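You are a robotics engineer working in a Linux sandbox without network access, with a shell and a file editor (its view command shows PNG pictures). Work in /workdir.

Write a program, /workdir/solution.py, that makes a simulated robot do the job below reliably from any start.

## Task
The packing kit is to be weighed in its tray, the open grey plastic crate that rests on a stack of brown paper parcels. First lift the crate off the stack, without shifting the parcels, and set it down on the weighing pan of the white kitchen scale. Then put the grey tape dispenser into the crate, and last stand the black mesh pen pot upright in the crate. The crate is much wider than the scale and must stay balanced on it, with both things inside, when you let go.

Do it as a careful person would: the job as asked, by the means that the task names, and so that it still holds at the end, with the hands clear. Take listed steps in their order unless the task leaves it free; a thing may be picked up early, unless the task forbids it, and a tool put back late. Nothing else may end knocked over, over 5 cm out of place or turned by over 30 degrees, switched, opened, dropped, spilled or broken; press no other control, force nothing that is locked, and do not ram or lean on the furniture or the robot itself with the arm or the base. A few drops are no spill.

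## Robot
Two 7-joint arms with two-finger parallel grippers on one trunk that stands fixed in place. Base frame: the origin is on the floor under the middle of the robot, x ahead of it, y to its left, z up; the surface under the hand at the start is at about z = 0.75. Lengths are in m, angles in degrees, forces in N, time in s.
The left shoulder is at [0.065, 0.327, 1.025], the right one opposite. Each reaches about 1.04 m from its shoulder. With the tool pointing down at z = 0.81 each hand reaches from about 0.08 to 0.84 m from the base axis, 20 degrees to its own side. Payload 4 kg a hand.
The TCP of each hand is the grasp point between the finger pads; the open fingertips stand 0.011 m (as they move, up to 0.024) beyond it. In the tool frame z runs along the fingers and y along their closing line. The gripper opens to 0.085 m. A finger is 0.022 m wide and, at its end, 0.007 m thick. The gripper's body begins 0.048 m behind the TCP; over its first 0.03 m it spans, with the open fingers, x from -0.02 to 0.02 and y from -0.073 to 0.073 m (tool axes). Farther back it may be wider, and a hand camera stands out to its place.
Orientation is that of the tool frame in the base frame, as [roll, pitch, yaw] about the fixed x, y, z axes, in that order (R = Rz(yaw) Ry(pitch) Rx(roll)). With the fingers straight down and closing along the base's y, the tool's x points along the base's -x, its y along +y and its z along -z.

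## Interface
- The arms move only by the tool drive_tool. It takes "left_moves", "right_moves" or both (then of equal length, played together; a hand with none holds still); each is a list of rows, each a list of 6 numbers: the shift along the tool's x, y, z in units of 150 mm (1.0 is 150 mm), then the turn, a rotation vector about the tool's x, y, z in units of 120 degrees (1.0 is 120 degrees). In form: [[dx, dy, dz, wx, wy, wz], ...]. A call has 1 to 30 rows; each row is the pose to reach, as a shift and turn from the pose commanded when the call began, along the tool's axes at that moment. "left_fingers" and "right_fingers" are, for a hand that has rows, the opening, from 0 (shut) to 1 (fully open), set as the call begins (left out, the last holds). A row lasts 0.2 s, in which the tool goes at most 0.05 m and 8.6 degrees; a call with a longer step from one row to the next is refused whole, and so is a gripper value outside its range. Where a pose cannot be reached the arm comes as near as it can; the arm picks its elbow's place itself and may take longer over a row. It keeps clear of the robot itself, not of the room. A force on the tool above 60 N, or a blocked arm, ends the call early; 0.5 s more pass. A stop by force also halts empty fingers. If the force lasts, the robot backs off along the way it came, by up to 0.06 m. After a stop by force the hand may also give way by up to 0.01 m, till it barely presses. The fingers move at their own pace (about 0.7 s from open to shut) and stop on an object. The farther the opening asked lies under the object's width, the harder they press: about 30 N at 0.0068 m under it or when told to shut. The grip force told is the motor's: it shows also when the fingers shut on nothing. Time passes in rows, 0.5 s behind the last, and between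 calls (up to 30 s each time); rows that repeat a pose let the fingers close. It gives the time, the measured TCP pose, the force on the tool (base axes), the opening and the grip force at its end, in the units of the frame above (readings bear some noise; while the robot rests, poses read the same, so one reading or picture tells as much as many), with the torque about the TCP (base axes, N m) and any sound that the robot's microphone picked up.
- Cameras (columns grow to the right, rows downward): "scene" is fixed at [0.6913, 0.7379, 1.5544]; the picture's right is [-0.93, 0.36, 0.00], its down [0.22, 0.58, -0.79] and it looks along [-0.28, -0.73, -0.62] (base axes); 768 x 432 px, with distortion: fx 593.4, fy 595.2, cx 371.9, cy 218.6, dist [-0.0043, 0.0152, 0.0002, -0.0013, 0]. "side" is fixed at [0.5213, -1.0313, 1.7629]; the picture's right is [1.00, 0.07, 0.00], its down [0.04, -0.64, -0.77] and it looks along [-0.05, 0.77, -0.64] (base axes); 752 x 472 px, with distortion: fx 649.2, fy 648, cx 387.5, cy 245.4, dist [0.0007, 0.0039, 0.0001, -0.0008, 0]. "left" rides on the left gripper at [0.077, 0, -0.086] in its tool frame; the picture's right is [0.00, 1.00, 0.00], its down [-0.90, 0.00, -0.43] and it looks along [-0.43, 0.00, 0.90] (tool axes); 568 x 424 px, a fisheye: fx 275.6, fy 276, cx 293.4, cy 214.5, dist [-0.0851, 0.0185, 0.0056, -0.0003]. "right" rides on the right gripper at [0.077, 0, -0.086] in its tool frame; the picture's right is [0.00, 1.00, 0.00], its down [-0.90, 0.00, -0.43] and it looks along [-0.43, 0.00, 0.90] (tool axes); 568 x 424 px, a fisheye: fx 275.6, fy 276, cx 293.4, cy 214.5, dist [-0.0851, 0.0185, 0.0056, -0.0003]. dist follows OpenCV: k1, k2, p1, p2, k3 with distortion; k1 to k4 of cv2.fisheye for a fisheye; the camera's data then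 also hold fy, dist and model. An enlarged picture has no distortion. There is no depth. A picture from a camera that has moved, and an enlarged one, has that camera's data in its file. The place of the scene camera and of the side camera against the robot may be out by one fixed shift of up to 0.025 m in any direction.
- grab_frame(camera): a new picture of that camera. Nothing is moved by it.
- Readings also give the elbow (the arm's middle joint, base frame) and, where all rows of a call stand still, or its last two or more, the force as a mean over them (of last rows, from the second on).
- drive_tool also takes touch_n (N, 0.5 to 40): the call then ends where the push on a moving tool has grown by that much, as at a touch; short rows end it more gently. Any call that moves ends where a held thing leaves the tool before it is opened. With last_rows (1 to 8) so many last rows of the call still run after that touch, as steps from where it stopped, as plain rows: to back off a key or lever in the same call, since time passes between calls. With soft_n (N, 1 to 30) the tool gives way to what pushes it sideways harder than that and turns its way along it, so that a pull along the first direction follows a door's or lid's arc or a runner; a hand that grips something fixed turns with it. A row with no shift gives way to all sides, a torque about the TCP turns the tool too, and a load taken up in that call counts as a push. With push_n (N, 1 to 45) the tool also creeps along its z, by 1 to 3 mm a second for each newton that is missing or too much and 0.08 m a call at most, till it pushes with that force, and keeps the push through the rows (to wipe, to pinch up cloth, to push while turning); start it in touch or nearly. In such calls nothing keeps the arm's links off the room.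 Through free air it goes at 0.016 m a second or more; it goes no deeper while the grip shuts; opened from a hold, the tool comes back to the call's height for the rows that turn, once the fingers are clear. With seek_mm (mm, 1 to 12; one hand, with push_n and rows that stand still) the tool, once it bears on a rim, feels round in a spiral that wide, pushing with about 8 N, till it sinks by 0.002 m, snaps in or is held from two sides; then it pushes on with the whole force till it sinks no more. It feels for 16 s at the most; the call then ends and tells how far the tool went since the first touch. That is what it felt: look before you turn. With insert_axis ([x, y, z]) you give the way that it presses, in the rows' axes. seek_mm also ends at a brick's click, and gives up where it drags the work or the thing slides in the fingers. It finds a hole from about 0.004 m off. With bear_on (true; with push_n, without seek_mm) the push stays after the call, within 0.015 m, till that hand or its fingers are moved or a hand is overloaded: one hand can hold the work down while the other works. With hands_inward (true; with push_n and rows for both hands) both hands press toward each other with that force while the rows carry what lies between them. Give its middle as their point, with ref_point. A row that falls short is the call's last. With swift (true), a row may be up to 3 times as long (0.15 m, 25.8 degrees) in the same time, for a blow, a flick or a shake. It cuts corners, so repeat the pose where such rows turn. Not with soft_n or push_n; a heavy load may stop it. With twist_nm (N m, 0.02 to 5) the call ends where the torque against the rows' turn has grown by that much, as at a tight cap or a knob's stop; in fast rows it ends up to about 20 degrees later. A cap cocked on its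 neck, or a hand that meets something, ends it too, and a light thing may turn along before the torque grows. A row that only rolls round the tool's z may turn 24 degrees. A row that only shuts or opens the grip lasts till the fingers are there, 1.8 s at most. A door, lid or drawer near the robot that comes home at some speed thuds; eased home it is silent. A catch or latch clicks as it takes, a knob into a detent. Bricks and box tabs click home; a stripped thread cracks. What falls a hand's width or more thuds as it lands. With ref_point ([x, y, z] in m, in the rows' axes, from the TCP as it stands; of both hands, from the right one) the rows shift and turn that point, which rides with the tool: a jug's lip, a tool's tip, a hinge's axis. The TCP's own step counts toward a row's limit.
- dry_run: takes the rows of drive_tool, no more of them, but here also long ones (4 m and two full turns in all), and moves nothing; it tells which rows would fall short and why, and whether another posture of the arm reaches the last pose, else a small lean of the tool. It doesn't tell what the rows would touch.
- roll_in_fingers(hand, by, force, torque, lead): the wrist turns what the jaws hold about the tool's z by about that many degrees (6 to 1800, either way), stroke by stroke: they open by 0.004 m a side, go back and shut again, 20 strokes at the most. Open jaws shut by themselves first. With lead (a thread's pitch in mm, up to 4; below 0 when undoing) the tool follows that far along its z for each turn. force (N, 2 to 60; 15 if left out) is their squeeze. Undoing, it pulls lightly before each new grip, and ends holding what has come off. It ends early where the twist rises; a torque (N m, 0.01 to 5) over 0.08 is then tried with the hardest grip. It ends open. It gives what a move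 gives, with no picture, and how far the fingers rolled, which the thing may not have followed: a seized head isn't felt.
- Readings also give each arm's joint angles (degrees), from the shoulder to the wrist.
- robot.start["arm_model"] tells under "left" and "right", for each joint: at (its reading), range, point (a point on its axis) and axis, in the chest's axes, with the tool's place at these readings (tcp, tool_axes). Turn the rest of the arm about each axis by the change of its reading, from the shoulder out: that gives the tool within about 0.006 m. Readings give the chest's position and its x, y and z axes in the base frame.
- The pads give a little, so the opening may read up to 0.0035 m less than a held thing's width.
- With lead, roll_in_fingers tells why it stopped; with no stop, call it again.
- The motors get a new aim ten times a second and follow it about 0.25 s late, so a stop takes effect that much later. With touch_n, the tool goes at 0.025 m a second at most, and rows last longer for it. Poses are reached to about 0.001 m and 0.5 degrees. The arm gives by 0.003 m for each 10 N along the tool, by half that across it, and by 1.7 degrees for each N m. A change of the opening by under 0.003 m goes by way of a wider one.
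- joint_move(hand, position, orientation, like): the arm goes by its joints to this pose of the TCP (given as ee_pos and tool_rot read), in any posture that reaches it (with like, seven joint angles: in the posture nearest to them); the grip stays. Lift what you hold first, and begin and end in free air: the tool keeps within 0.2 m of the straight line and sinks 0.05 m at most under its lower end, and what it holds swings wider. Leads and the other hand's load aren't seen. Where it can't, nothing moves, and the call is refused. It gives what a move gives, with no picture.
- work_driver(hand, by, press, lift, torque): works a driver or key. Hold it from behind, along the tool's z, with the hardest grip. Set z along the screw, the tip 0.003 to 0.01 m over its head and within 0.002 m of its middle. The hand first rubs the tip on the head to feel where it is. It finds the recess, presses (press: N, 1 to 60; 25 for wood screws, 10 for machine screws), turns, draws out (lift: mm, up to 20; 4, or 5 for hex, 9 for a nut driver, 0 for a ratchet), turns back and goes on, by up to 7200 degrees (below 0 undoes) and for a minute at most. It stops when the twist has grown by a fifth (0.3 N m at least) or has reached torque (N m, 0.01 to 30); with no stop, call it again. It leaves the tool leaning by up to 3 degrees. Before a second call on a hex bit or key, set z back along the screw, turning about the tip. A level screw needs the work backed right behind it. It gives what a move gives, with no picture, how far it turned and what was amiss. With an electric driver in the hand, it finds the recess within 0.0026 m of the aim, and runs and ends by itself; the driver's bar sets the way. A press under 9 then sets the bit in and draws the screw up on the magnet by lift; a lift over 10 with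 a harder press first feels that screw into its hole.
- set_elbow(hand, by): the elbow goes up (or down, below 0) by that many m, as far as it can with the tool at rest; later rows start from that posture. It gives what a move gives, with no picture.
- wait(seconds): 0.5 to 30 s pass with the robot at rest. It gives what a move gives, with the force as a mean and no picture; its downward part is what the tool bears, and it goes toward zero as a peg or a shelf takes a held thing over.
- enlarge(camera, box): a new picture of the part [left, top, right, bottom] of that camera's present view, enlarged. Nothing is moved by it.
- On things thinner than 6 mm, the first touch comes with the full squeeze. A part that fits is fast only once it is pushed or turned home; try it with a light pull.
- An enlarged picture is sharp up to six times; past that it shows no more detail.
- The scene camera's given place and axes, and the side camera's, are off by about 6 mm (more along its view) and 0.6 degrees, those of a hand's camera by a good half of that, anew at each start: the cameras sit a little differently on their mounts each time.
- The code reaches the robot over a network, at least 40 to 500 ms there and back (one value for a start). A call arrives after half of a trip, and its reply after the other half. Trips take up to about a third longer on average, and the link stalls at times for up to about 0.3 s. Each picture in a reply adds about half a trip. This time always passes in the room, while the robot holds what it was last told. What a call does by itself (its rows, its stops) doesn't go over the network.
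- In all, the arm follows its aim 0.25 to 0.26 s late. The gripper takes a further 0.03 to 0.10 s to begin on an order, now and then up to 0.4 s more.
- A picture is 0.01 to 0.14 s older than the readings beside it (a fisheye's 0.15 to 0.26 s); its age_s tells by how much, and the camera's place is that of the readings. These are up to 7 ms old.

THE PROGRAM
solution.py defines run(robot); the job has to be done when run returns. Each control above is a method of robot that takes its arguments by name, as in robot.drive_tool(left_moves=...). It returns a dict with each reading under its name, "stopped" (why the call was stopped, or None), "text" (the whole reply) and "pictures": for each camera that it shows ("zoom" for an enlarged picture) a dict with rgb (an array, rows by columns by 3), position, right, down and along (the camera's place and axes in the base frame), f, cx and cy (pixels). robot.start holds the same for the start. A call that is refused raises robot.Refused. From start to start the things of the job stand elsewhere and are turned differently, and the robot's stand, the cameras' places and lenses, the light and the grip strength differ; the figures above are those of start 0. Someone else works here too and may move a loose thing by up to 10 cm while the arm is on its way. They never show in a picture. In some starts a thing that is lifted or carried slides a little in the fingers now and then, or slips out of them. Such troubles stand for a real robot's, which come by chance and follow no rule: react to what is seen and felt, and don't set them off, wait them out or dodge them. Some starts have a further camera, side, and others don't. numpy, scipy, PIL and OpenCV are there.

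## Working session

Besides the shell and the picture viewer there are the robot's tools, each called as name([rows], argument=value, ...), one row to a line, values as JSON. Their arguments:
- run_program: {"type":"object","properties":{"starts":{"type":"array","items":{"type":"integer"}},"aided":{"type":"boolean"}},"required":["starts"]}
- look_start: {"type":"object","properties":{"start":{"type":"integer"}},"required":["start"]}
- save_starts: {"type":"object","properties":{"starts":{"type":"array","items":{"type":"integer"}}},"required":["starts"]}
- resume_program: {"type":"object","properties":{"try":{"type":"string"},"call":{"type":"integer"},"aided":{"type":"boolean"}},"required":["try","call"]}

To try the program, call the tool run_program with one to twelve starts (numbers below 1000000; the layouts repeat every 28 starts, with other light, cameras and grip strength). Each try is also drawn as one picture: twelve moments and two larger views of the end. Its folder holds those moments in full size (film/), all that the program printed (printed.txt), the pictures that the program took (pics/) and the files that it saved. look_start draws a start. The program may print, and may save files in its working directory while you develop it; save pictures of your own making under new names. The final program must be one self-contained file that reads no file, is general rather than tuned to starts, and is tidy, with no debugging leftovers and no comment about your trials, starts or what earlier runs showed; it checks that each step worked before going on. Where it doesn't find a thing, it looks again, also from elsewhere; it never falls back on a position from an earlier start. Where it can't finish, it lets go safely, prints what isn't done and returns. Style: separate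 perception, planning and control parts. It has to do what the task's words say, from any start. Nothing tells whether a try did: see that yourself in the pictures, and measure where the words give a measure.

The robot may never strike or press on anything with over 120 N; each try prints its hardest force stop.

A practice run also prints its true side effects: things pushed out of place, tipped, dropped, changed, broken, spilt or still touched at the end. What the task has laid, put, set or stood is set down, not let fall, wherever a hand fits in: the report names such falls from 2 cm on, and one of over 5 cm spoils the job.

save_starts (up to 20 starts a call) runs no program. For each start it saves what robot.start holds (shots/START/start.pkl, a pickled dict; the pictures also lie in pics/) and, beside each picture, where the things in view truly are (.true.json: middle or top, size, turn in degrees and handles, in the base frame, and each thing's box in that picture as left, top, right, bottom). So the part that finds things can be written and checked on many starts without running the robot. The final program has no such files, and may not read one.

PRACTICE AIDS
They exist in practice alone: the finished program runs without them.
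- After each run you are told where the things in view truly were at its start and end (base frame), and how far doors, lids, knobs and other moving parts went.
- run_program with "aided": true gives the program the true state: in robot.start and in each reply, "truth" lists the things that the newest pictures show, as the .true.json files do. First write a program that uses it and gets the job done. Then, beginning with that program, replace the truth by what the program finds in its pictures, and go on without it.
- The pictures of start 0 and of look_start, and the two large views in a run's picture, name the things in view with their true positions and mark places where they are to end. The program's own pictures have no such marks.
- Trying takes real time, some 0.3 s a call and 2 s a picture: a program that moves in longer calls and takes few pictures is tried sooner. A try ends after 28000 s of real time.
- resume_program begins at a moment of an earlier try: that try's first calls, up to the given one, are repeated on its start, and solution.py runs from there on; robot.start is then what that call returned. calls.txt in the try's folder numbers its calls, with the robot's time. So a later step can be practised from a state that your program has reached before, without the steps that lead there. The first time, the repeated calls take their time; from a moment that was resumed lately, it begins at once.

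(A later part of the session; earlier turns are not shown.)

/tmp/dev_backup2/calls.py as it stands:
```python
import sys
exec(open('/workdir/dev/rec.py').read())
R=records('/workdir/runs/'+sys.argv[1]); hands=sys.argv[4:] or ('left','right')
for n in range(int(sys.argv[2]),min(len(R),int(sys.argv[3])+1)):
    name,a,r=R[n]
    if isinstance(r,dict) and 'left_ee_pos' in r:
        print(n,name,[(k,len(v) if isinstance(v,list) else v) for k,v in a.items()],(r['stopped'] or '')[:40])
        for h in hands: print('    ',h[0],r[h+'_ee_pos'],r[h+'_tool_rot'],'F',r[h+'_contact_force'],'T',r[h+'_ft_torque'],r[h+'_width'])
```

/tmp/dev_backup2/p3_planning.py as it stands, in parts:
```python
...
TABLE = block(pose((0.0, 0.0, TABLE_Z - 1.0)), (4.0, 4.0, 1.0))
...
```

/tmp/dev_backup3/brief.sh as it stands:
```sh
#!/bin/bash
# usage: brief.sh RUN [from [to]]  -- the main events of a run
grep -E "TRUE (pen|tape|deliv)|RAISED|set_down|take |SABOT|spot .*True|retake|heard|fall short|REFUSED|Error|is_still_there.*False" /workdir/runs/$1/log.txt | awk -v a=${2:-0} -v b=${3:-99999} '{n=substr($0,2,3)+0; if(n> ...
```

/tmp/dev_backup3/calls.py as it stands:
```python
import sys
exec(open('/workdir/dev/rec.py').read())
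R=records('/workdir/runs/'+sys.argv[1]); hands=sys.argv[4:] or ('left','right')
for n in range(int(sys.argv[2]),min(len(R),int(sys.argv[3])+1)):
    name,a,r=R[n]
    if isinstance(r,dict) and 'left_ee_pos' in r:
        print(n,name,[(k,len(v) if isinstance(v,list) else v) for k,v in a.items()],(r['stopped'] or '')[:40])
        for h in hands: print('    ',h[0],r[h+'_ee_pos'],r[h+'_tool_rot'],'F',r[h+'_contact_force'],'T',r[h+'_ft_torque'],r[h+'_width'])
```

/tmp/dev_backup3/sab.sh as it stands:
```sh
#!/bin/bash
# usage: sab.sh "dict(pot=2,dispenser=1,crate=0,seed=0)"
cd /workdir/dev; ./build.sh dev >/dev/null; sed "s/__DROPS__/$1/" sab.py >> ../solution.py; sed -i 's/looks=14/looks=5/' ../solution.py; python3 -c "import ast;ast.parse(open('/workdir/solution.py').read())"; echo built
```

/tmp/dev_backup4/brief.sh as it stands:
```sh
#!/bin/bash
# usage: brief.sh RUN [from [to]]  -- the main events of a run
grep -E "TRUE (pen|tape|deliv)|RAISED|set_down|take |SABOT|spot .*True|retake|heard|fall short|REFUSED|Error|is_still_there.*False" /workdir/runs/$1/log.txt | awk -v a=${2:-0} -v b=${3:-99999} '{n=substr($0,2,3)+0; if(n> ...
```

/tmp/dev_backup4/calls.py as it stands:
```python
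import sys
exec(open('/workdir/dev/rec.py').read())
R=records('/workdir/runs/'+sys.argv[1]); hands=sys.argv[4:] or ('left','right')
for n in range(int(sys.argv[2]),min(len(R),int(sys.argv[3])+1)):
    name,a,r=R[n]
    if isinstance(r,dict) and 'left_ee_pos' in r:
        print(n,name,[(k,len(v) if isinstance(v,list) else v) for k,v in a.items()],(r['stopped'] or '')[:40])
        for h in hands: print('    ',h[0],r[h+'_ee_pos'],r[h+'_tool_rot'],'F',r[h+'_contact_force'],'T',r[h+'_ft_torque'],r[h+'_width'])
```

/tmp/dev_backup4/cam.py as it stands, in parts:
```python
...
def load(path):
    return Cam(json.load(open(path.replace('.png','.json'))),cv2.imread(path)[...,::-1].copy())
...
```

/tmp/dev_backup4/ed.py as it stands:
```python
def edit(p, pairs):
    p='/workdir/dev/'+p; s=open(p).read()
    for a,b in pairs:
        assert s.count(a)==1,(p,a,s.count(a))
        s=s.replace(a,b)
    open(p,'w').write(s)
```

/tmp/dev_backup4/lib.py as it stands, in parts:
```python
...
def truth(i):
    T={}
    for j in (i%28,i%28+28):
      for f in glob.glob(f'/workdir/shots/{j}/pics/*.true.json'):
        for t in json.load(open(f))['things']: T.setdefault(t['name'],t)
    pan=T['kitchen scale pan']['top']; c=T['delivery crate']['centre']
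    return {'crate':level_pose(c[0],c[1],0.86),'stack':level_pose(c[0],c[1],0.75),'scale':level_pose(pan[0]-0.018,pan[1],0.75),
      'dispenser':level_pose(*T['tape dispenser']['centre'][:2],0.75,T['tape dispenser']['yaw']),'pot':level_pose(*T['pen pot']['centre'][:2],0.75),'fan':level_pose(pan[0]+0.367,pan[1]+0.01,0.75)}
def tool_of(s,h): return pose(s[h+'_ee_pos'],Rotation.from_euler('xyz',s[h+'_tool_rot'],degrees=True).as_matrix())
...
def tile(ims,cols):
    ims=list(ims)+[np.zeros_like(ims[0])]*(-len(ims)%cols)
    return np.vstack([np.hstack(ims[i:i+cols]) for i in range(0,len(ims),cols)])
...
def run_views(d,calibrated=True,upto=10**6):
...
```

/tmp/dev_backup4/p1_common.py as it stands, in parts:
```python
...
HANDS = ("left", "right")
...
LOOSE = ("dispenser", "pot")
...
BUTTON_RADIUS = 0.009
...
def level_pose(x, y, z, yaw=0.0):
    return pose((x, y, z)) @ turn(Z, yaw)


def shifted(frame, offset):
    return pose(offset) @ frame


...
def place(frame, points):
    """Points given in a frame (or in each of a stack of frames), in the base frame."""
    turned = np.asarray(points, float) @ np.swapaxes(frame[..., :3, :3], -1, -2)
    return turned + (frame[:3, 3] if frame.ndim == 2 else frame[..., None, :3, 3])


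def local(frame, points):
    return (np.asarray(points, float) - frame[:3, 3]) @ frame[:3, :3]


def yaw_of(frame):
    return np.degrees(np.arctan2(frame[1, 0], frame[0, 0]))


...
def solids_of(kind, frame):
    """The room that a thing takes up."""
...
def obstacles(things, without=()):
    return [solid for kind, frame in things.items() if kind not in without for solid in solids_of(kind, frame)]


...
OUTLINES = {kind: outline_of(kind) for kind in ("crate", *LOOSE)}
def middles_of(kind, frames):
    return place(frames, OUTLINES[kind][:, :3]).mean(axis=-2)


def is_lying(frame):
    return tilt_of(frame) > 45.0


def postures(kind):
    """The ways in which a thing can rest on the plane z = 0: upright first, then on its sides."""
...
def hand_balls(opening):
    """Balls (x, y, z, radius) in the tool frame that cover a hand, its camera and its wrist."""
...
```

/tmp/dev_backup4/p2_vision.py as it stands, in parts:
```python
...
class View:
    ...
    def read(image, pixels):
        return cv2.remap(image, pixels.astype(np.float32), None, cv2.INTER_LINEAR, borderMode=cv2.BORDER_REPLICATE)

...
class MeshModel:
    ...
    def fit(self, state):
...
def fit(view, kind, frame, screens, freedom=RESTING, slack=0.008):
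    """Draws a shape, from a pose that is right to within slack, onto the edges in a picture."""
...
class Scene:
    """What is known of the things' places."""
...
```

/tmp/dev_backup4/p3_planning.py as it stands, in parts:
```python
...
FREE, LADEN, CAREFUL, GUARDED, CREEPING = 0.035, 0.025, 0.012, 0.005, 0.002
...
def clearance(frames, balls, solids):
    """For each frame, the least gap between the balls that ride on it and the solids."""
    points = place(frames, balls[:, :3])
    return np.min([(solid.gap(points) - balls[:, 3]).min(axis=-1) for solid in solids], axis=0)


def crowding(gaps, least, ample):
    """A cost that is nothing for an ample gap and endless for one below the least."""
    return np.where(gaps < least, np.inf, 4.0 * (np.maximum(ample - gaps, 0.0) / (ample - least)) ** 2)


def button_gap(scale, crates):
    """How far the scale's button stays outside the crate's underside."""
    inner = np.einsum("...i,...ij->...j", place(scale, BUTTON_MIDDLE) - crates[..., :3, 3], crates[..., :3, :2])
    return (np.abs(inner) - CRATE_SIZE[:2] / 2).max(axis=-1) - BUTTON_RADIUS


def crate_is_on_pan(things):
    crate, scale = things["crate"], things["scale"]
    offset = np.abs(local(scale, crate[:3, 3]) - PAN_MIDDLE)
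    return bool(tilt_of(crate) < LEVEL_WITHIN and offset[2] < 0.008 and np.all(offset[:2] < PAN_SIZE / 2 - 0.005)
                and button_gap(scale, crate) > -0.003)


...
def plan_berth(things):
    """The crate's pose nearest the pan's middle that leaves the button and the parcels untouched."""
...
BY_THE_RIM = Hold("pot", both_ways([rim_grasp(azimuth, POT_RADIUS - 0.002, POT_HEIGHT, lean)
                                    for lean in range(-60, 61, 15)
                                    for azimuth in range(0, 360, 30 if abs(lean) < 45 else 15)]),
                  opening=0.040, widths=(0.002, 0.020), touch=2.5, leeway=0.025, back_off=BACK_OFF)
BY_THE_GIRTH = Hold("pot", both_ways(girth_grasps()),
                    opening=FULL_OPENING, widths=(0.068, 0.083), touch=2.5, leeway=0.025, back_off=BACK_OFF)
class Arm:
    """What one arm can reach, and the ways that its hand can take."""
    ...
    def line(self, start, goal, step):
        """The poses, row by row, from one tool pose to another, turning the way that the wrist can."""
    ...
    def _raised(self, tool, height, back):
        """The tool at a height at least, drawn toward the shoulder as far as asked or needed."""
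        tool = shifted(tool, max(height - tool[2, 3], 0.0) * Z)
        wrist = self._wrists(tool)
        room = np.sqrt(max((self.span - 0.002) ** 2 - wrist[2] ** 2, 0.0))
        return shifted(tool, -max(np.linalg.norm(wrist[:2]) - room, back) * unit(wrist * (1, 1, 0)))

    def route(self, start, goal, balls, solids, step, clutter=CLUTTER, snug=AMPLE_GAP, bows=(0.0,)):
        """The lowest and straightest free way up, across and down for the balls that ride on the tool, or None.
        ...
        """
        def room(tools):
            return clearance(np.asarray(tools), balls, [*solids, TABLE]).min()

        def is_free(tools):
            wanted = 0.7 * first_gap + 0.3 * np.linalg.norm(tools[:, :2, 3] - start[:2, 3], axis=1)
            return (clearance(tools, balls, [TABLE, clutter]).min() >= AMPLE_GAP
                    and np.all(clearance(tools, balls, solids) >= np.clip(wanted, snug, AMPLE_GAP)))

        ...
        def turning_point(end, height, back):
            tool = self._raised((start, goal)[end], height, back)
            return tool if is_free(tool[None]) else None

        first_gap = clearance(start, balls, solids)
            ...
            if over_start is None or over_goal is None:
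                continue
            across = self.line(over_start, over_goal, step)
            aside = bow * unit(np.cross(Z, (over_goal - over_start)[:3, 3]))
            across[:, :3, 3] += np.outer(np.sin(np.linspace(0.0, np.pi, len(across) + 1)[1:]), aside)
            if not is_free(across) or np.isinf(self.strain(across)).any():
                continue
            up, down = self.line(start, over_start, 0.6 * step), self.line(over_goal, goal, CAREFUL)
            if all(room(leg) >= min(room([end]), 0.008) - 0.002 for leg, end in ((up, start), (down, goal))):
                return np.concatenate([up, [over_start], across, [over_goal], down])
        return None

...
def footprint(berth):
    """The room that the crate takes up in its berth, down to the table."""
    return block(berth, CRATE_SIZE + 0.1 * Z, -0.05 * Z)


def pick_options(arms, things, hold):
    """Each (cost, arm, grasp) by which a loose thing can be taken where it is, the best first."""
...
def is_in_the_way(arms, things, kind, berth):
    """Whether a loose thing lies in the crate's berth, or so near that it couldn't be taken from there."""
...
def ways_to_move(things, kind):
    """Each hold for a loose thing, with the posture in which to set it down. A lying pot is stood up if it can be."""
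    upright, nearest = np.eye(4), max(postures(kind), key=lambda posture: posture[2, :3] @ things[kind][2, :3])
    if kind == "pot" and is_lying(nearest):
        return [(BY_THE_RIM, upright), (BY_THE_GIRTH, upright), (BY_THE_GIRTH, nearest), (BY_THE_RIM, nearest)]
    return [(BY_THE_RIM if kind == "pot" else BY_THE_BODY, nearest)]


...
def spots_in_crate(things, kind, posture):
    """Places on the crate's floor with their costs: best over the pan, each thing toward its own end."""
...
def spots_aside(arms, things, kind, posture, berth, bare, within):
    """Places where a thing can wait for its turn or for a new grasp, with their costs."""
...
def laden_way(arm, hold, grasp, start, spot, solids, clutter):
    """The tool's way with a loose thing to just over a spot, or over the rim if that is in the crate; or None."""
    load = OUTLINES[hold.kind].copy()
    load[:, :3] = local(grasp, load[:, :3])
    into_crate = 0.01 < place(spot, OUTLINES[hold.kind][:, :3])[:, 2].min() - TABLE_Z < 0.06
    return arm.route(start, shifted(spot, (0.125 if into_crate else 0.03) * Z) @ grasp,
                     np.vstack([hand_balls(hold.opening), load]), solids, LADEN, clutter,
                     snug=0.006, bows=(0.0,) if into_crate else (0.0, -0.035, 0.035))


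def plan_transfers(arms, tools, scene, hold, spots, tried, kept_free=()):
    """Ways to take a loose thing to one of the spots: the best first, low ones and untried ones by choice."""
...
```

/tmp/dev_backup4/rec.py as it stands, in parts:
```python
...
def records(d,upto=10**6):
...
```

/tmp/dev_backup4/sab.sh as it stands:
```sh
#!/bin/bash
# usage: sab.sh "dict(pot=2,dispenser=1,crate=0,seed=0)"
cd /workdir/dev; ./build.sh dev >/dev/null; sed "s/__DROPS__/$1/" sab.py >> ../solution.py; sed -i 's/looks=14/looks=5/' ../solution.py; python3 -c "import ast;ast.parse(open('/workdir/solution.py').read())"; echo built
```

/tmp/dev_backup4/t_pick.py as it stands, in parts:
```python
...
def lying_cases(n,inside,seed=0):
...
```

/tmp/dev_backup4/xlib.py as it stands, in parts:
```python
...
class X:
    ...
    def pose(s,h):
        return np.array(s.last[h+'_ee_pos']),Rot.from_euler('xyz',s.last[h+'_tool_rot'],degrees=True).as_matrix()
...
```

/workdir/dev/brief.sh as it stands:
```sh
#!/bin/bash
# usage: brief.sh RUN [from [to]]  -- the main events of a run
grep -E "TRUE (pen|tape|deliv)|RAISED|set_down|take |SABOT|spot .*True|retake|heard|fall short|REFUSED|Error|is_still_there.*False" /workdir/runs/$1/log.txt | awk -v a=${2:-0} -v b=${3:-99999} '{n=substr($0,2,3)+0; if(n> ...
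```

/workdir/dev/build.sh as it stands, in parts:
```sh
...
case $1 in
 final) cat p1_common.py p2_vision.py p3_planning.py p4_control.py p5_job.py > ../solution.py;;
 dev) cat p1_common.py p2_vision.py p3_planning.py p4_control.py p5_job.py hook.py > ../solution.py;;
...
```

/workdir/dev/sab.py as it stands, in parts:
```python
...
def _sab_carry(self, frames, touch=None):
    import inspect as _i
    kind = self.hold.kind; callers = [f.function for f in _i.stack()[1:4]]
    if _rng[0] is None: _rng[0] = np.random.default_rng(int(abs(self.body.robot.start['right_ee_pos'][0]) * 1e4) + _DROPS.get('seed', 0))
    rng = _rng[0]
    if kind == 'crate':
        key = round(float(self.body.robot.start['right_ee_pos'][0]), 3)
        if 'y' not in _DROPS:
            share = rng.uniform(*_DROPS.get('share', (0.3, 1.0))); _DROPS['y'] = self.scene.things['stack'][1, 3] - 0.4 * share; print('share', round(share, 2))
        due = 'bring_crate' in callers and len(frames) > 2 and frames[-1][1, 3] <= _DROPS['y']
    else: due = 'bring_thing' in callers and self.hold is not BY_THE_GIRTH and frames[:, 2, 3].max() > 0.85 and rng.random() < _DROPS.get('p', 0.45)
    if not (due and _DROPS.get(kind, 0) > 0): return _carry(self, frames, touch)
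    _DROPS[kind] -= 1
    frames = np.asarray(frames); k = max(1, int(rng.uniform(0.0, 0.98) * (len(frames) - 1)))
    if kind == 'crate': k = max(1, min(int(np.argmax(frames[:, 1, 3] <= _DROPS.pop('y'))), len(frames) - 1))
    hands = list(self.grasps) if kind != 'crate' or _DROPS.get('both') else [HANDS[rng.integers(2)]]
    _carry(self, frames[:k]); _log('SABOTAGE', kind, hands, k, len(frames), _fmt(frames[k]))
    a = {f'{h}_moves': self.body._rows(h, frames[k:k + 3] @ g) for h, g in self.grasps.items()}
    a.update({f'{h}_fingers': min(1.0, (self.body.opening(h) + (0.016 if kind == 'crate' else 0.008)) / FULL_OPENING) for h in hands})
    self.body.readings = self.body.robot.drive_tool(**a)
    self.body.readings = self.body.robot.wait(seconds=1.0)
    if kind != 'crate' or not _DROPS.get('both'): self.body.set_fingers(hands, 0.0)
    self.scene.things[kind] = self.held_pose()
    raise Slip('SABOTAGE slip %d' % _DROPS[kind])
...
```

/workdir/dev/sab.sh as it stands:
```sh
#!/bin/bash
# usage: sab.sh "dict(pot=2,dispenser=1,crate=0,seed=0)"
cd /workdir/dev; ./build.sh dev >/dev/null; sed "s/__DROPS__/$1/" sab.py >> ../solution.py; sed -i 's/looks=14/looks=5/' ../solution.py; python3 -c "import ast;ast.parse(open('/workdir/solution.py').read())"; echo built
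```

View /workdir/runs/025_start23/film.png

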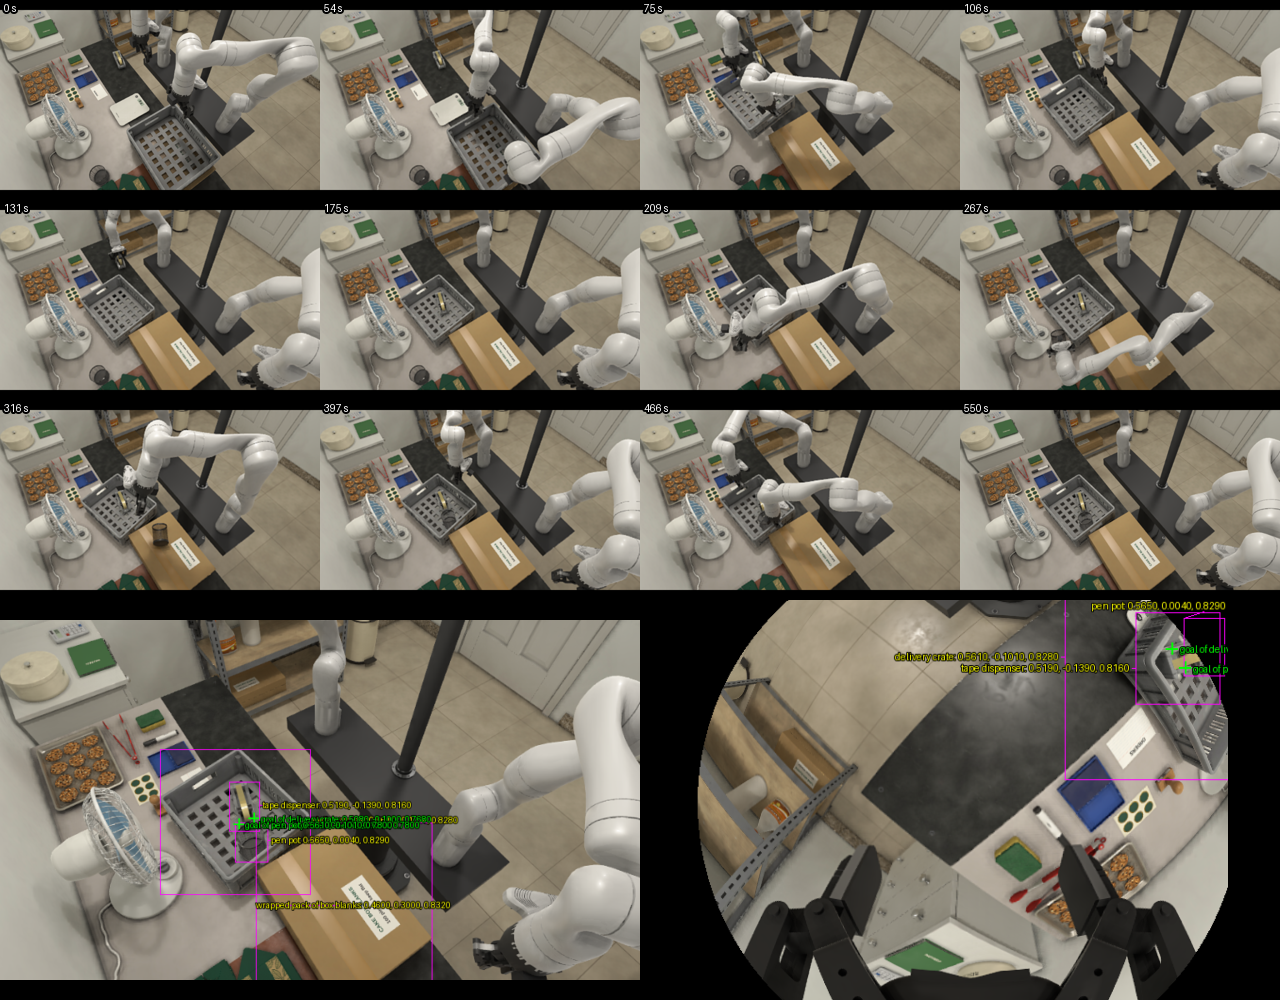

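```bash
cd /workdir/dev; grep -E "TRUE deliv|THINGS|crate ->" ../runs/025_start23/log.txt | cut -c1-330; python3 calls.py 025_start23 112 137 left | cut -c1-170; ./brief.sh 025_start23 206 | head -30
```

```text
[  0    0.0]    TRUE delivery crate [0.46, 0.3, 0.92] -90.0 0
[  0    0.0]   spot crate -> True 2.7s
[  6   15.4] THINGS {'crate': '(0.4589,0.3002,0.8600 y0.1 t0.0)', 'scale': '(0.4888,-0.1023,0.7500 y-0.1 t0.0)', 'stack': '(0.4576,0.2981,0.7500 y0.3 t0.0)', 'fan': '(0.8779,-0.0930,0.7500 y-0.2 t0.0)', 'dispenser': '(0.3415,-0.5242,0.7500 y78.2 t0.0)', 'pot': '(0.8233,0.1880,0.7500 y0.2 t0.0)'}
[ 11   53.8]    track <view left 10> crate -> <crate (0.4597,0.3012,0.8600 y0.1 t0.0) 0.85/0.27> 
[ 11   53.8]   confirm <view left 10> crate -> None 
[ 14   61.1]    is_still_there <view left 14> crate -> True 
[ 17   66.7]        TRUE delivery crate [0.461, 0.301, 0.95] -90.0 0
[ 17   66.7]    track <view right 17> crate -> <crate (0.4590,0.3009,0.8903 y0.1 t0.0) 0.90/0.22> 
[ 19   70.9]        TRUE delivery crate [0.512, 0.101, 0.949] -85.0 0
[ 19   70.9]    track <view right 19> crate -> <crate (0.5102,0.1010,0.8894 y4.8 t0.3) 0.90/0.22> 
[ 21   74.6]        TRUE delivery crate [0.562, -0.102, 0.951] -81.0 0
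[ 21   74.6]    track <view right 21> crate -> <crate (0.5598,-0.1023,0.8909 y9.3 t0.1) 0.81/0.20> 
[ 35  106.2]        TRUE delivery crate [0.561, -0.101, 0.828] -81.0 0
[ 38  111.0]    track <view right 38> crate -> <crate (0.5597,-0.1017,0.7680 y8.6 t0.0) 0.87/0.41> 
[ 38  111.0]   confirm <view right 38> crate -> None 
[ 38  111.0]  THINGS {'crate': '(0.5597,-0.1017,0.7680 y8.6 t0.0)', 'scale': '(0.4888,-0.1023,0.7500 y-0.1 t0.0)', 'stack': '(0.4576,0.2981,0.7500 y0.3 t0.0)', 'fan': '(0.8779,-0.0930,0.7500 y-0.2 t0.0)', 'dispenser': '(0.3415,-0.5242,0.7500 y78.2 t0.0)', 'pot': '(0.8233,0.1880,0.7500 y0.2 t0.0)'}
[137  298.3]       TRUE delivery crate [0.548, -0.103, 0.828] -76.0 0
[205  404.2]   track <view right 205> crate -> <crate (0.5473,-0.1048,0.7680 y14.0 t0.0) 0.87/0.35> 
[205  404.2]  confirm <view right 205> crate -> None 
[205  404.2] THINGS {'crate': '(0.5473,-0.1048,0.7680 y14.0 t0.0)', 'scale': '(0.4888,-0.1023,0.7500 y-0.1 t0.0)', 'stack': '(0.4576,0.2981,0.7500 y0.3 t0.0)', 'fan': '(0.8779,-0.0930,0.7500 y-0.2 t0.0)', 'dispenser': '(0.5090,-0.1454,0.7800 y80.9 t0.0)', 'pot': '(0.5429,-0.0001,0.7800 y93.6 t0.0)'}
[210  415.4]    track <view left 209> crate -> <crate (0.5471,-0.1016,0.7680 y14.0 t0.0) 0.68/0.16> 
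[210  415.4]   confirm <view left 209> crate -> None 
[213  422.8]    is_still_there <view left 213> crate -> True 
[216  431.9]        TRUE delivery crate [0.549, -0.1, 0.95] -76.0 0
[225  431.9]    track <view right 225> crate -> <crate (0.5478,-0.1002,0.8900 y13.9 t0.2) 0.69/0.17> 
[227  439.0]        TRUE delivery crate [0.555, -0.101, 0.95] -78.0 0
[236  439.0]    track <view right 236> crate -> <crate (0.5539,-0.1012,0.8894 y11.6 t0.1) 0.69/0.17> 
[238  446.2]        TRUE delivery crate [0.562, -0.101, 0.947] -81.0 1
[247  446.2]    track <view right 247> crate -> <crate (0.5621,-0.0999,0.8868 y8.9 t0.7) 0.69/0.17> 
[263  487.2]        TRUE delivery crate [0.561, -0.101, 0.828] -81.0 0
[284  497.0]    track <view right 284> crate -> <crate (0.5590,-0.1021,0.7680 y8.7 t0.0) 0.76/0.36> 
[284  497.0]   confirm <view right 284> crate -> None 
[284  497.0]  THINGS {'crate': '(0.5590,-0.1021,0.7680 y8.7 t0.0)', 'scale': '(0.4888,-0.1023,0.7500 y-0.1 t0.0)', 'stack': '(0.4576,0.2981,0.7500 y0.3 t0.0)', 'fan': '(0.8779,-0.0930,0.7500 y-0.2 t0.0)'}
[314  541.1]   track <view right 314> crate -> <crate (0.5589,-0.1039,0.7680 y8.6 t0.0) 0.88/0.41> 
[314  541.1]  confirm <view right 314> crate -> None 
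[314  541.1] THINGS {'crate': '(0.5589,-0.1039,0.7680 y8.6 t0.0)', 'scale': '(0.4888,-0.1023,0.7500 y-0.1 t0.0)', 'stack': '(0.4576,0.2981,0.7500 y0.3 t0.0)', 'fan': '(0.8779,-0.0930,0.7500 y-0.2 t0.0)', 'dispenser': '(0.5175,-0.1406,0.7800 y75.2 t0.0)', 'pot': '(0.5633,0.0009,0.7800 y89.6 t0.0)'}
113 drive_tool [('left_moves', 26)] 
     l [0.7577, 0.0936, 0.8443] [-163.2, -43.9, -116.4] F [0.5, -0.4, 0.0] T [-0.01, 0.02, -0.02] 0.0851
124 drive_tool [('left_moves', 3)] 
     l [0.7577, 0.0925, 0.8458] [-163.2, -43.9, -116.4] F [-1.1, 0.2, 0.3] T [-0.01, -0.02, -0.02] 0.0851
125 drive_tool [('left_moves', 18), ('touch_n', 5.0)] 
     l [0.7552, 0.0401, 0.7927] [-163.2, -43.4, -116.5] F [-1.0, 0.6, 0.2] T [0.0, -0.02, -0.01] 0.0851
126 drive_tool [('left_moves', 5), ('left_fingers', 0.0)] 
     l [0.7553, 0.04, 0.7931] [-163.1, -43.4, -116.2] F [-0.4, 0.5, 0.1] T [-0.01, -0.07, 0.02] 0.0797
127 drive_tool [('left_moves', 12)] 
     l [0.7383, 0.0418, 0.934] [-163.2, -43.4, -116.2] F [-0.3, -0.5, -0.9] T [0.02, -0.02, 0.02] 0.0797
128 drive_tool [('left_moves', 12)] 
     l [0.6684, 0.0879, 1.0178] [-163.1, -43.4, -119.7] F [0.6, -0.3, -0.6] T [0.06, -0.06, 0.01] 0.0797
129 drive_tool [('left_moves', 12)] 
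     l [0.4748, 0.2441, 1.019] [-163.3, -43.2, -131.7] F [-0.7, -0.2, -2.2] T [0.02, -0.01, -0.03] 0.0797
130 drive_tool [('left_moves', 11), ('touch_n', 5.0)] 
     l [0.4764, 0.2404, 0.9324] [-163.3, -43.6, -131.3] F [0.0, 0.1, -1.2] T [0.03, -0.01, 0.01] 0.0797
131 drive_tool [('left_moves', 25), ('touch_n', 2.5)] stopped in row 18 (left hand): the force
     l [0.4793, 0.2417, 0.9032] [-163.2, -43.5, -131.8] F [0.6, -0.1, 0.9] T [0.05, -0.02, -0.01] 0.0797
132 wait [('seconds', 0.5)] 
     l [0.4793, 0.2417, 0.9032] [-163.2, -43.5, -131.8] F [1.1, 0.2, -1.0] T [0.0, -0.04, 0.02] 0.0797
133 drive_tool [('left_moves', 5), ('left_fingers', 1.0)] 
     l [0.4793, 0.2417, 0.9032] [-163.2, -43.5, -131.8] F [1.3, -0.1, -0.1] T [0.0, -0.01, -0.01] 0.0852
134 drive_tool [('left_moves', 9)] 
     l [0.4938, 0.2941, 0.9552] [-163.1, -43.4, -131.7] F [-0.7, -0.2, -0.3] T [0.0, -0.04, -0.03] 0.0852
136 drive_tool [('left_moves', 14)] 
     l [0.4887, 0.2609, 1.1185] [-179.8, 0.3, -120.1] F [0.0, -0.3, -0.2] T [0.01, 0.02, -0.01] 0.0852
[206 404.2] take crate
[214 425.6] set_down (0.560,-0.100,0.768 y9.0 t0.0)
[216 431.9] TRUE delivery crate [0.549, -0.1, 0.95] -76.0 0
[216 431.9] TRUE tape dispenser [0.511, -0.142, 0.938] 80.0 0
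[216 431.9] TRUE pen pot [0.544, 0.004, 0.951] -67.0 0
[227 439.0] TRUE delivery crate [0.555, -0.101, 0.95] -78.0 0
[227 439.0] TRUE tape dispenser [0.515, -0.141, 0.938] 78.0 0
[227 439.0] TRUE pen pot [0.554, 0.004, 0.951] -69.0 0
[238 446.2] TRUE delivery crate [0.562, -0.101, 0.947] -81.0 1
[238 446.2] TRUE tape dispenser [0.521, -0.139, 0.934] 75.0 1
[238 446.2] TRUE pen pot [0.566, 0.004, 0.949] -72.0 1
[263 487.2] TRUE delivery crate [0.561, -0.101, 0.828] -81.0 0
[263 487.2] TRUE tape dispenser [0.519, -0.139, 0.816] 75.0 0
[263 487.2] TRUE pen pot [0.565, 0.004, 0.829] -72.0 0
[296 506.6] spot dispenser -> True 7.1s
[308 524.9] spot pot -> True 2.2s
```

```bash
cd /workdir/dev; cat > t_a.py <<'E'
exec(open('/workdir/dev/lib.py').read())
V=run_views('025_start23',upto=140); T=truth(23); del T['pot'],T['dispenser']
A=level_pose(0.561,-0.101,0.768,9); Bp=level_pose(0.548,-0.103,0.768,14)
for v in V:
    if v.call>36:
        o=[fit(v,'crate',f,obstacles(T,('crate',)),slack=0.003) for f in (A,Bp)]; print(v.call,v.hand,[(round(s.score,2),round(s.seen,2),s.frame[:2,3].round(3),round(yaw_of(s.frame),1)) for s in o])
R=records('/workdir/runs/025_start23',140); sol=solids_of('crate',A); H=hand_balls(0.085)
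for n in (113,125,127,128):
    t0=tool_of(next(R[k][2] for k in range(n-1,0,-1) if 'left_ee_pos' in R[k][2]),'left'); rows=np.array(R[n][1]['left_moves'])
    P=np.array([t0@pose(r[:3]*0.15,Rotation.from_rotvec(r[3:]*120,degrees=True).as_matrix()) for r in rows])
    print(n,(clearance(P,H,sol)*1000).round().astype(int))
    if n>=127:
        g=tool_of(R[126][2],'left'); pot=level_pose(0.747,0.003,0.75,76)@postures('pot')[1]; load=OUTLINES['pot'].copy(); load[:,:3]=local(g,place(pot,load[:,:3])); print('  pot',(clearance(P,load,sol)*1000).round().astype(int),local(g,middles_of('pot',pot)))
ims=[cv2.resize(v.picture['rgb'][...,::-1],None,fx=1.3,fy=1.3) for v in V if 100<v.call<120]
cv2.imwrite('/tmp/a.png',tile(ims,2))
E
python3 t_a.py
```

```text
38 right [(np.float64(0.87), np.float64(0.41), array([ 0.56 , -0.102]), np.float64(8.6)), (np.float64(0.33), np.float64(0.16), array([ 0.548, -0.103]), np.float64(13.8))]
41 right [(0.0, 0.0, array([ 0.561, -0.101]), np.float64(9.0)), (0.0, 0.0, array([ 0.548, -0.103]), np.float64(14.0))]
44 right [(0.0, 0.0, array([ 0.561, -0.101]), np.float64(9.0)), (0.0, 0.0, array([ 0.548, -0.103]), np.float64(14.0))]
57 right [(np.float64(0.69), np.float64(0.17), array([ 0.561, -0.102]), np.float64(8.6)), (np.float64(0.24), np.float64(0.06), array([ 0.548, -0.103]), np.float64(14.5))]
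63 left [(np.float64(0.72), np.float64(0.11), array([ 0.559, -0.102]), np.float64(9.1)), (np.float64(0.49), np.float64(0.07), array([ 0.547, -0.1  ]), np.float64(14.8))]
66 left [(np.float64(0.51), np.float64(0.03), array([ 0.564, -0.101]), np.float64(8.4)), (np.float64(0.47), np.float64(0.02), array([ 0.549, -0.103]), np.float64(13.9))]
78 left [(np.float64(0.7), np.float64(0.13), array([ 0.561, -0.101]), np.float64(9.2)), (np.float64(0.44), np.float64(0.1), array([ 0.544, -0.101]), np.float64(13.5))]
90 left [(np.float64(0.74), np.float64(0.21), array([ 0.561, -0.101]), np.float64(8.8)), (np.float64(0.29), np.float64(0.08), array([ 0.547, -0.101]), np.float64(14.5))]
102 left [(np.float64(0.76), np.float64(0.21), array([ 0.561, -0.101]), np.float64(8.9)), (np.float64(0.29), np.float64(0.08), array([ 0.549, -0.102]), np.float64(14.3))]
114 left [(np.float64(0.73), np.float64(0.11), array([ 0.56 , -0.101]), np.float64(9.0)), (np.float64(0.49), np.float64(0.08), array([ 0.547, -0.101]), np.float64(13.3))]
137 left [(np.float64(0.4), np.float64(0.07), array([ 0.559, -0.097]), np.float64(11.0)), (np.float64(0.87), np.float64(0.17), array([ 0.547, -0.105]), np.float64(14.0))]
113 [84 84 80 75 70 65 60 55 50 45 39 34 30 26 25 26 26 22 20 21 22 23 24 25
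 25 25]
125 [23 21 19 17 15 14 13 13 11 10  9  8  7  7  6  5  5  5]
127 [ 3  2  0 -2 -4 -3  2  5 11 23 23 23]
  pot [-5 -3 -1 -2 -4 -4 -2 -1  1  6  6  6] [ 0.02465379 -0.00048689  0.02897332]
128 [ 37  50  64  78  93 107 107 107 107 107 107 107]
  pot [20 32 45 59 73 87 87 87 87 87 87 87] [ 0.02465379 -0.00048689  0.02897332]
```

View /tmp/a.png

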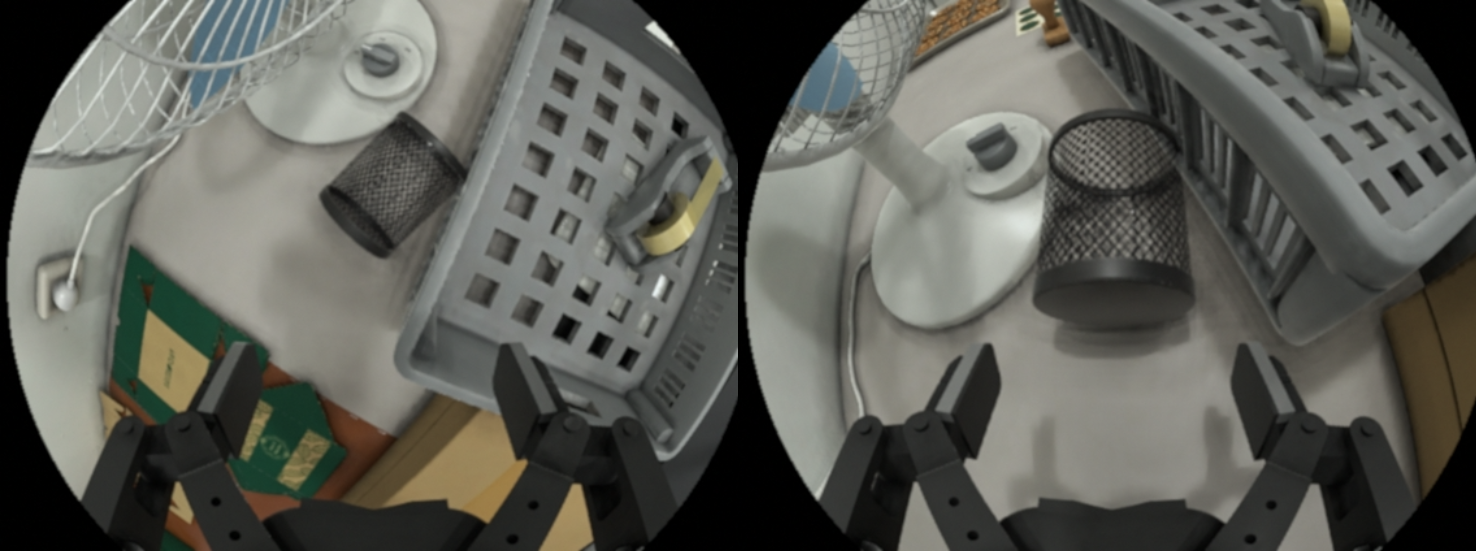

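```bash
cd /workdir/dev; python3 - <<'E'
exec(open('ed.py').read())
edit('p3_planning.py',[("""def crowding(gaps, least, ample):""",'''def keeps_off(leg, end, balls, solids):
    """Whether the hand and its load each stay clear of every solid on a leg, or as clear as at that leg's end."""
    parts = [part for part in (balls[balls[:, 3] > 0.0], balls[balls[:, 3] == 0.0]) if len(part)]
    return all(clearance(leg, part, [solid]).min() >= min(clearance(end, part, [solid]), 0.008) - 0.002
               for part in parts for solid in [*solids, TABLE])


def crowding(gaps, least, ample):'''),
("""        def room(tools):
            return clearance(np.asarray(tools), balls, [*solids, TABLE]).min()

""",""),
("""            if all(room(leg) >= min(room([end]), 0.008) - 0.002 for leg, end in ((up, start), (down, goal))):
                return np.concatenate([up, [over_start], across, [over_goal], down])
""","""            return np.concatenate([up, [over_start], across, [over_goal], down])
"""),
("""            tool = self._raised((start, goal)[end], height, back)
            return tool if is_free(tool[None]) else None
""","""            foot = (start, goal)[end]
            tool = self._raised(foot, height, back)
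            free = is_free(tool[None]) and keeps_off(self.line(foot, tool, CAREFUL), foot, balls, solids)
            return tool if free else None
"""),
("""    load = OUTLINES[hold.kind].copy()
    load[:, :3] = local(grasp, load[:, :3])
""","""    balls = np.vstack([hand_balls(hold.opening), np.pad(local(grasp, OUTLINES[hold.kind][:, :3]), ((0, 0), (0, 1)))])
"""),
("""    return arm.route(start, shifted(spot, (0.125 if into_crate else 0.03) * Z) @ grasp,
                     np.vstack([hand_balls(hold.opening), load]), solids, LADEN, clutter,
                     snug=0.006, bows=(0.0,) if into_crate else (0.0, -0.035, 0.035))
""","""    height, bows = (0.125, (0.0,)) if into_crate else (0.03, (0.0, -0.035, 0.035))
    # Where there is no way straight up, the hand first backs out as it came in.
    for backed_out in (start, start @ hold.back_off):
        first = arm.line(start, backed_out, CAREFUL)
        if keeps_off(first, start, balls, solids):
            way = arm.route(backed_out, shifted(spot, height * Z) @ grasp, balls, solids, LADEN, clutter, 0.006, bows)
            if way is not None:
                return np.concatenate([first, way])
    return None
"""),
("button_gap(scale, crate) > -0.003)","button_gap(scale, crate) > -BUTTON_RADIUS)")])
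E
cat > t_plan.py <<'E'
exec(open('/workdir/dev/t_pick.py').read().split("if __name__")[0])
def scene_of(T): sc=Scene(); sc.things=T; sc.surveyed=True; return sc
class NoBare:
    def points(s,r): return np.array([[9.,9.,.75]])
    def room_at(s,p): return np.zeros(p.shape[:-1])
def solve_it(T,arms,kind):
    sc=scene_of(T); tools={a.hand:a.rest for a in arms}; out=''
    for step in range(3):
        for hold,posture in ways_to_move(T,kind):
            if kind!='pot' or not is_lying(posture):
                P=plan_transfers(arms,tools,sc,hold,spots_in_crate(T,kind,posture),[])
                if P: T[kind]=P[0].spot; return out+'C'
        for hold,posture in ways_to_move(T,kind):
            P=plan_transfers(arms,tools,sc,hold,spots_aside(arms,T,kind,posture,T['crate'],NoBare(),0.2),[],[footprint(T['crate'])])
            if P: T[kind]=P[0].spot; out+='p'; break
        else: return out+'-'
    return out+'?'
if sys.argv[1]=='usual':
  for i in range(28):
    T=truth(i); s=pickle.load(open(f'/workdir/shots/{i}/start.pkl','rb')); arms=[Arm(h,s) for h in HANDS]; b=plan_berth(T); t0=time.time()
    skip=[k for k in LOOSE if is_in_the_way(arms,T,k,b)]; T['crate']=b
    for k in skip: del T[k]
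    print(i,[solve_it(T,arms,k) for k in LOOSE if k in T],f'{time.time()-t0:.0f}s',end='; ',flush=True)
else:
  C=Counter(); t0=time.time()
  for i,T,arms,gap in lying_cases(int(sys.argv[2]),sys.argv[1]=='inside'):
    f=T['pot']; r=solve_it(T,arms,'pot'); C[r]+=1
    if r[-1]!='C': print(i,r,local(T['crate'],middles_of('pot',f)).round(3)[:2],round(np.degrees(np.arctan2(f[1,2],f[0,2]))),'gap',round(gap,3),[len(pick_options(arms,{**T,'pot':f},h)) for h in (BY_THE_RIM,BY_THE_GIRTH)],flush=True)
  print(C,time.time()-t0)
E
(python3 t_plan.py usual; echo; python3 t_aside.py) > /tmp/o1.txt 2>&1 & timeout 500 python3 t_plan.py inside 50; wait; cat /tmp/o1.txt
```

```text
13 - [0.064 0.129] 10 gap 0.0 [0, 0]
0 - [0.012 0.13 ] 10 gap 0.0 [0, 0]
6 - [-0.06  0.13] -170 gap 0.0 [0, 0]
26 - [-0.034  0.129] 9 gap 0.0 [0, 0]
17 - [0.048 0.129] 11 gap 0.0 [0, 0]
15 - [0.1   0.096] -80 gap 0.0 [0, 0]
7 - [0.099 0.087] 100 gap 0.0 [0, 0]
Counter({'C': 23, 'pC': 20, '-': 7}) 378.1767168045044
0 ['C'] 6s; 1 ['C'] 3s; 2 ['C'] 3s; 3 ['C', 'C'] 12s; 4 ['C'] 3s; 5 ['C', 'C'] 10s; 6 ['C', 'C'] 11s; 7 ['C'] 3s; 8 ['C', 'C'] 8s; 9 ['C'] 3s; 10 ['C', 'C'] 10s; 11 ['C'] 3s; 12 ['C', 'C'] 10s; 13 ['C', 'C'] 9s; 14 ['C', 'C'] 9s; 15 ['C'] 3s; 16 [] 0s; 17 ['C', 'C'] 11s; 18 ['C'] 3s; 19 ['C', 'C'] 8s; 20 ['C'] 3s; 21 ['C', 'C'] 10s; 22 ['C'] 8s; 23 ['C', 'C'] 10s; 24 [] 0s; 25 [] 0s; 26 ['C', 'C'] 13s; 27 ['C', 'C'] 10s; 
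025_start4 pot [0.67 0.06] 212 ['l d17 t30 h14', 'l d17 t60 h14', 'l d16 t60 h14'] 4.4s
024_start9 pot [0.68 0.05] 160 ['l d17 t30 h15', 'l d16 t60 h11', 'l d20 t30 h14'] 5.1s
024_start16 dispenser [ 0.49 -0.41] 720 ['r d13 t2 h3', 'r d12 t13 h3', 'r d12 t17 h3'] 1.5s
024_start16 pot [ 0.7  -0.15] 0 [] 0.1s
024_start11 pot [0.67 0.03] 228 ['l d16 t30 h3', 'l d15 t30 h3', 'l d17 t60 h14'] 4.9s
023_start25 dispenser [ 0.39 -0.37] 314 ['r d2 t78 h3', 'r d3 t57 h3', 'r d4 t72 h3'] 1.2s
023_start25 pot [0.68 0.12] 216 ['l d17 t60 h3', 'l d17 t60 h3', 'l d17 t30 h3'] 3.5s
023_start24 dispenser [ 0.34 -0.34] 510 ['r d14 t1 h3', 'r d14 t16 h3', 'r d14 t31 h3'] 1.3s
023_start24 pot [0.61 0.15] 416 ['l d14 t60 h3', 'l d14 t90 h3', 'l d13 t30 h3'] 3.0s
023_start20 pot [ 0.65 -0.11] 24 ['l d20 t30 h9', 'l d20 t60 h9', 'l d20 t30 h15'] 2.3s
018_start22 dispenser [ 0.52 -0.41] 900 ['r d12 t1 h3', 'r d8 t61 h3', 'r d12 t14 h3'] 1.8s
016_start7 pot [0.77 0.07] 184 ['l d16 t60 h6', 'l d16 t30 h3', 'l d16 t30 h5'] 4.8s
016_start2 pot [0.65 0.15] 312 ['l d14 t30 h3', 'l d14 t60 h3', 'l d14 t60 h3'] 2.8s
016_start1 pot [0.69 0.04] 220 ['l d17 t30 h11', 'l d17 t60 h11', 'l d17 t60 h14'] 5.8s
013_start18 pot [0.62 0.18] 336 ['l d15 t60 h3', 'l d14 t90 h3', 'l d15 t90 h5'] 2.5s
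012_start15 pot [0.7 0.1] 152 ['l d18 t60 h14', 'l d18 t60 h14', 'l d20 t90 h14'] 5.1s
012_start0 dispenser [ 0.32 -0.35] 206 ['r d14 t7 h3', 'r d15 t8 h3', 'r d16 t23 h3'] 1.2s
```

```bash
cd /workdir/dev; sed -i "s/; print('share', round(share, 2))//" sab.py; ./sab.sh "dict(dispenser=1,seed=5,p=0.5)"; (timeout 1500 python3 t_plan.py table 50 > /tmp/o2.txt 2>&1 &)
```

```text
built
```

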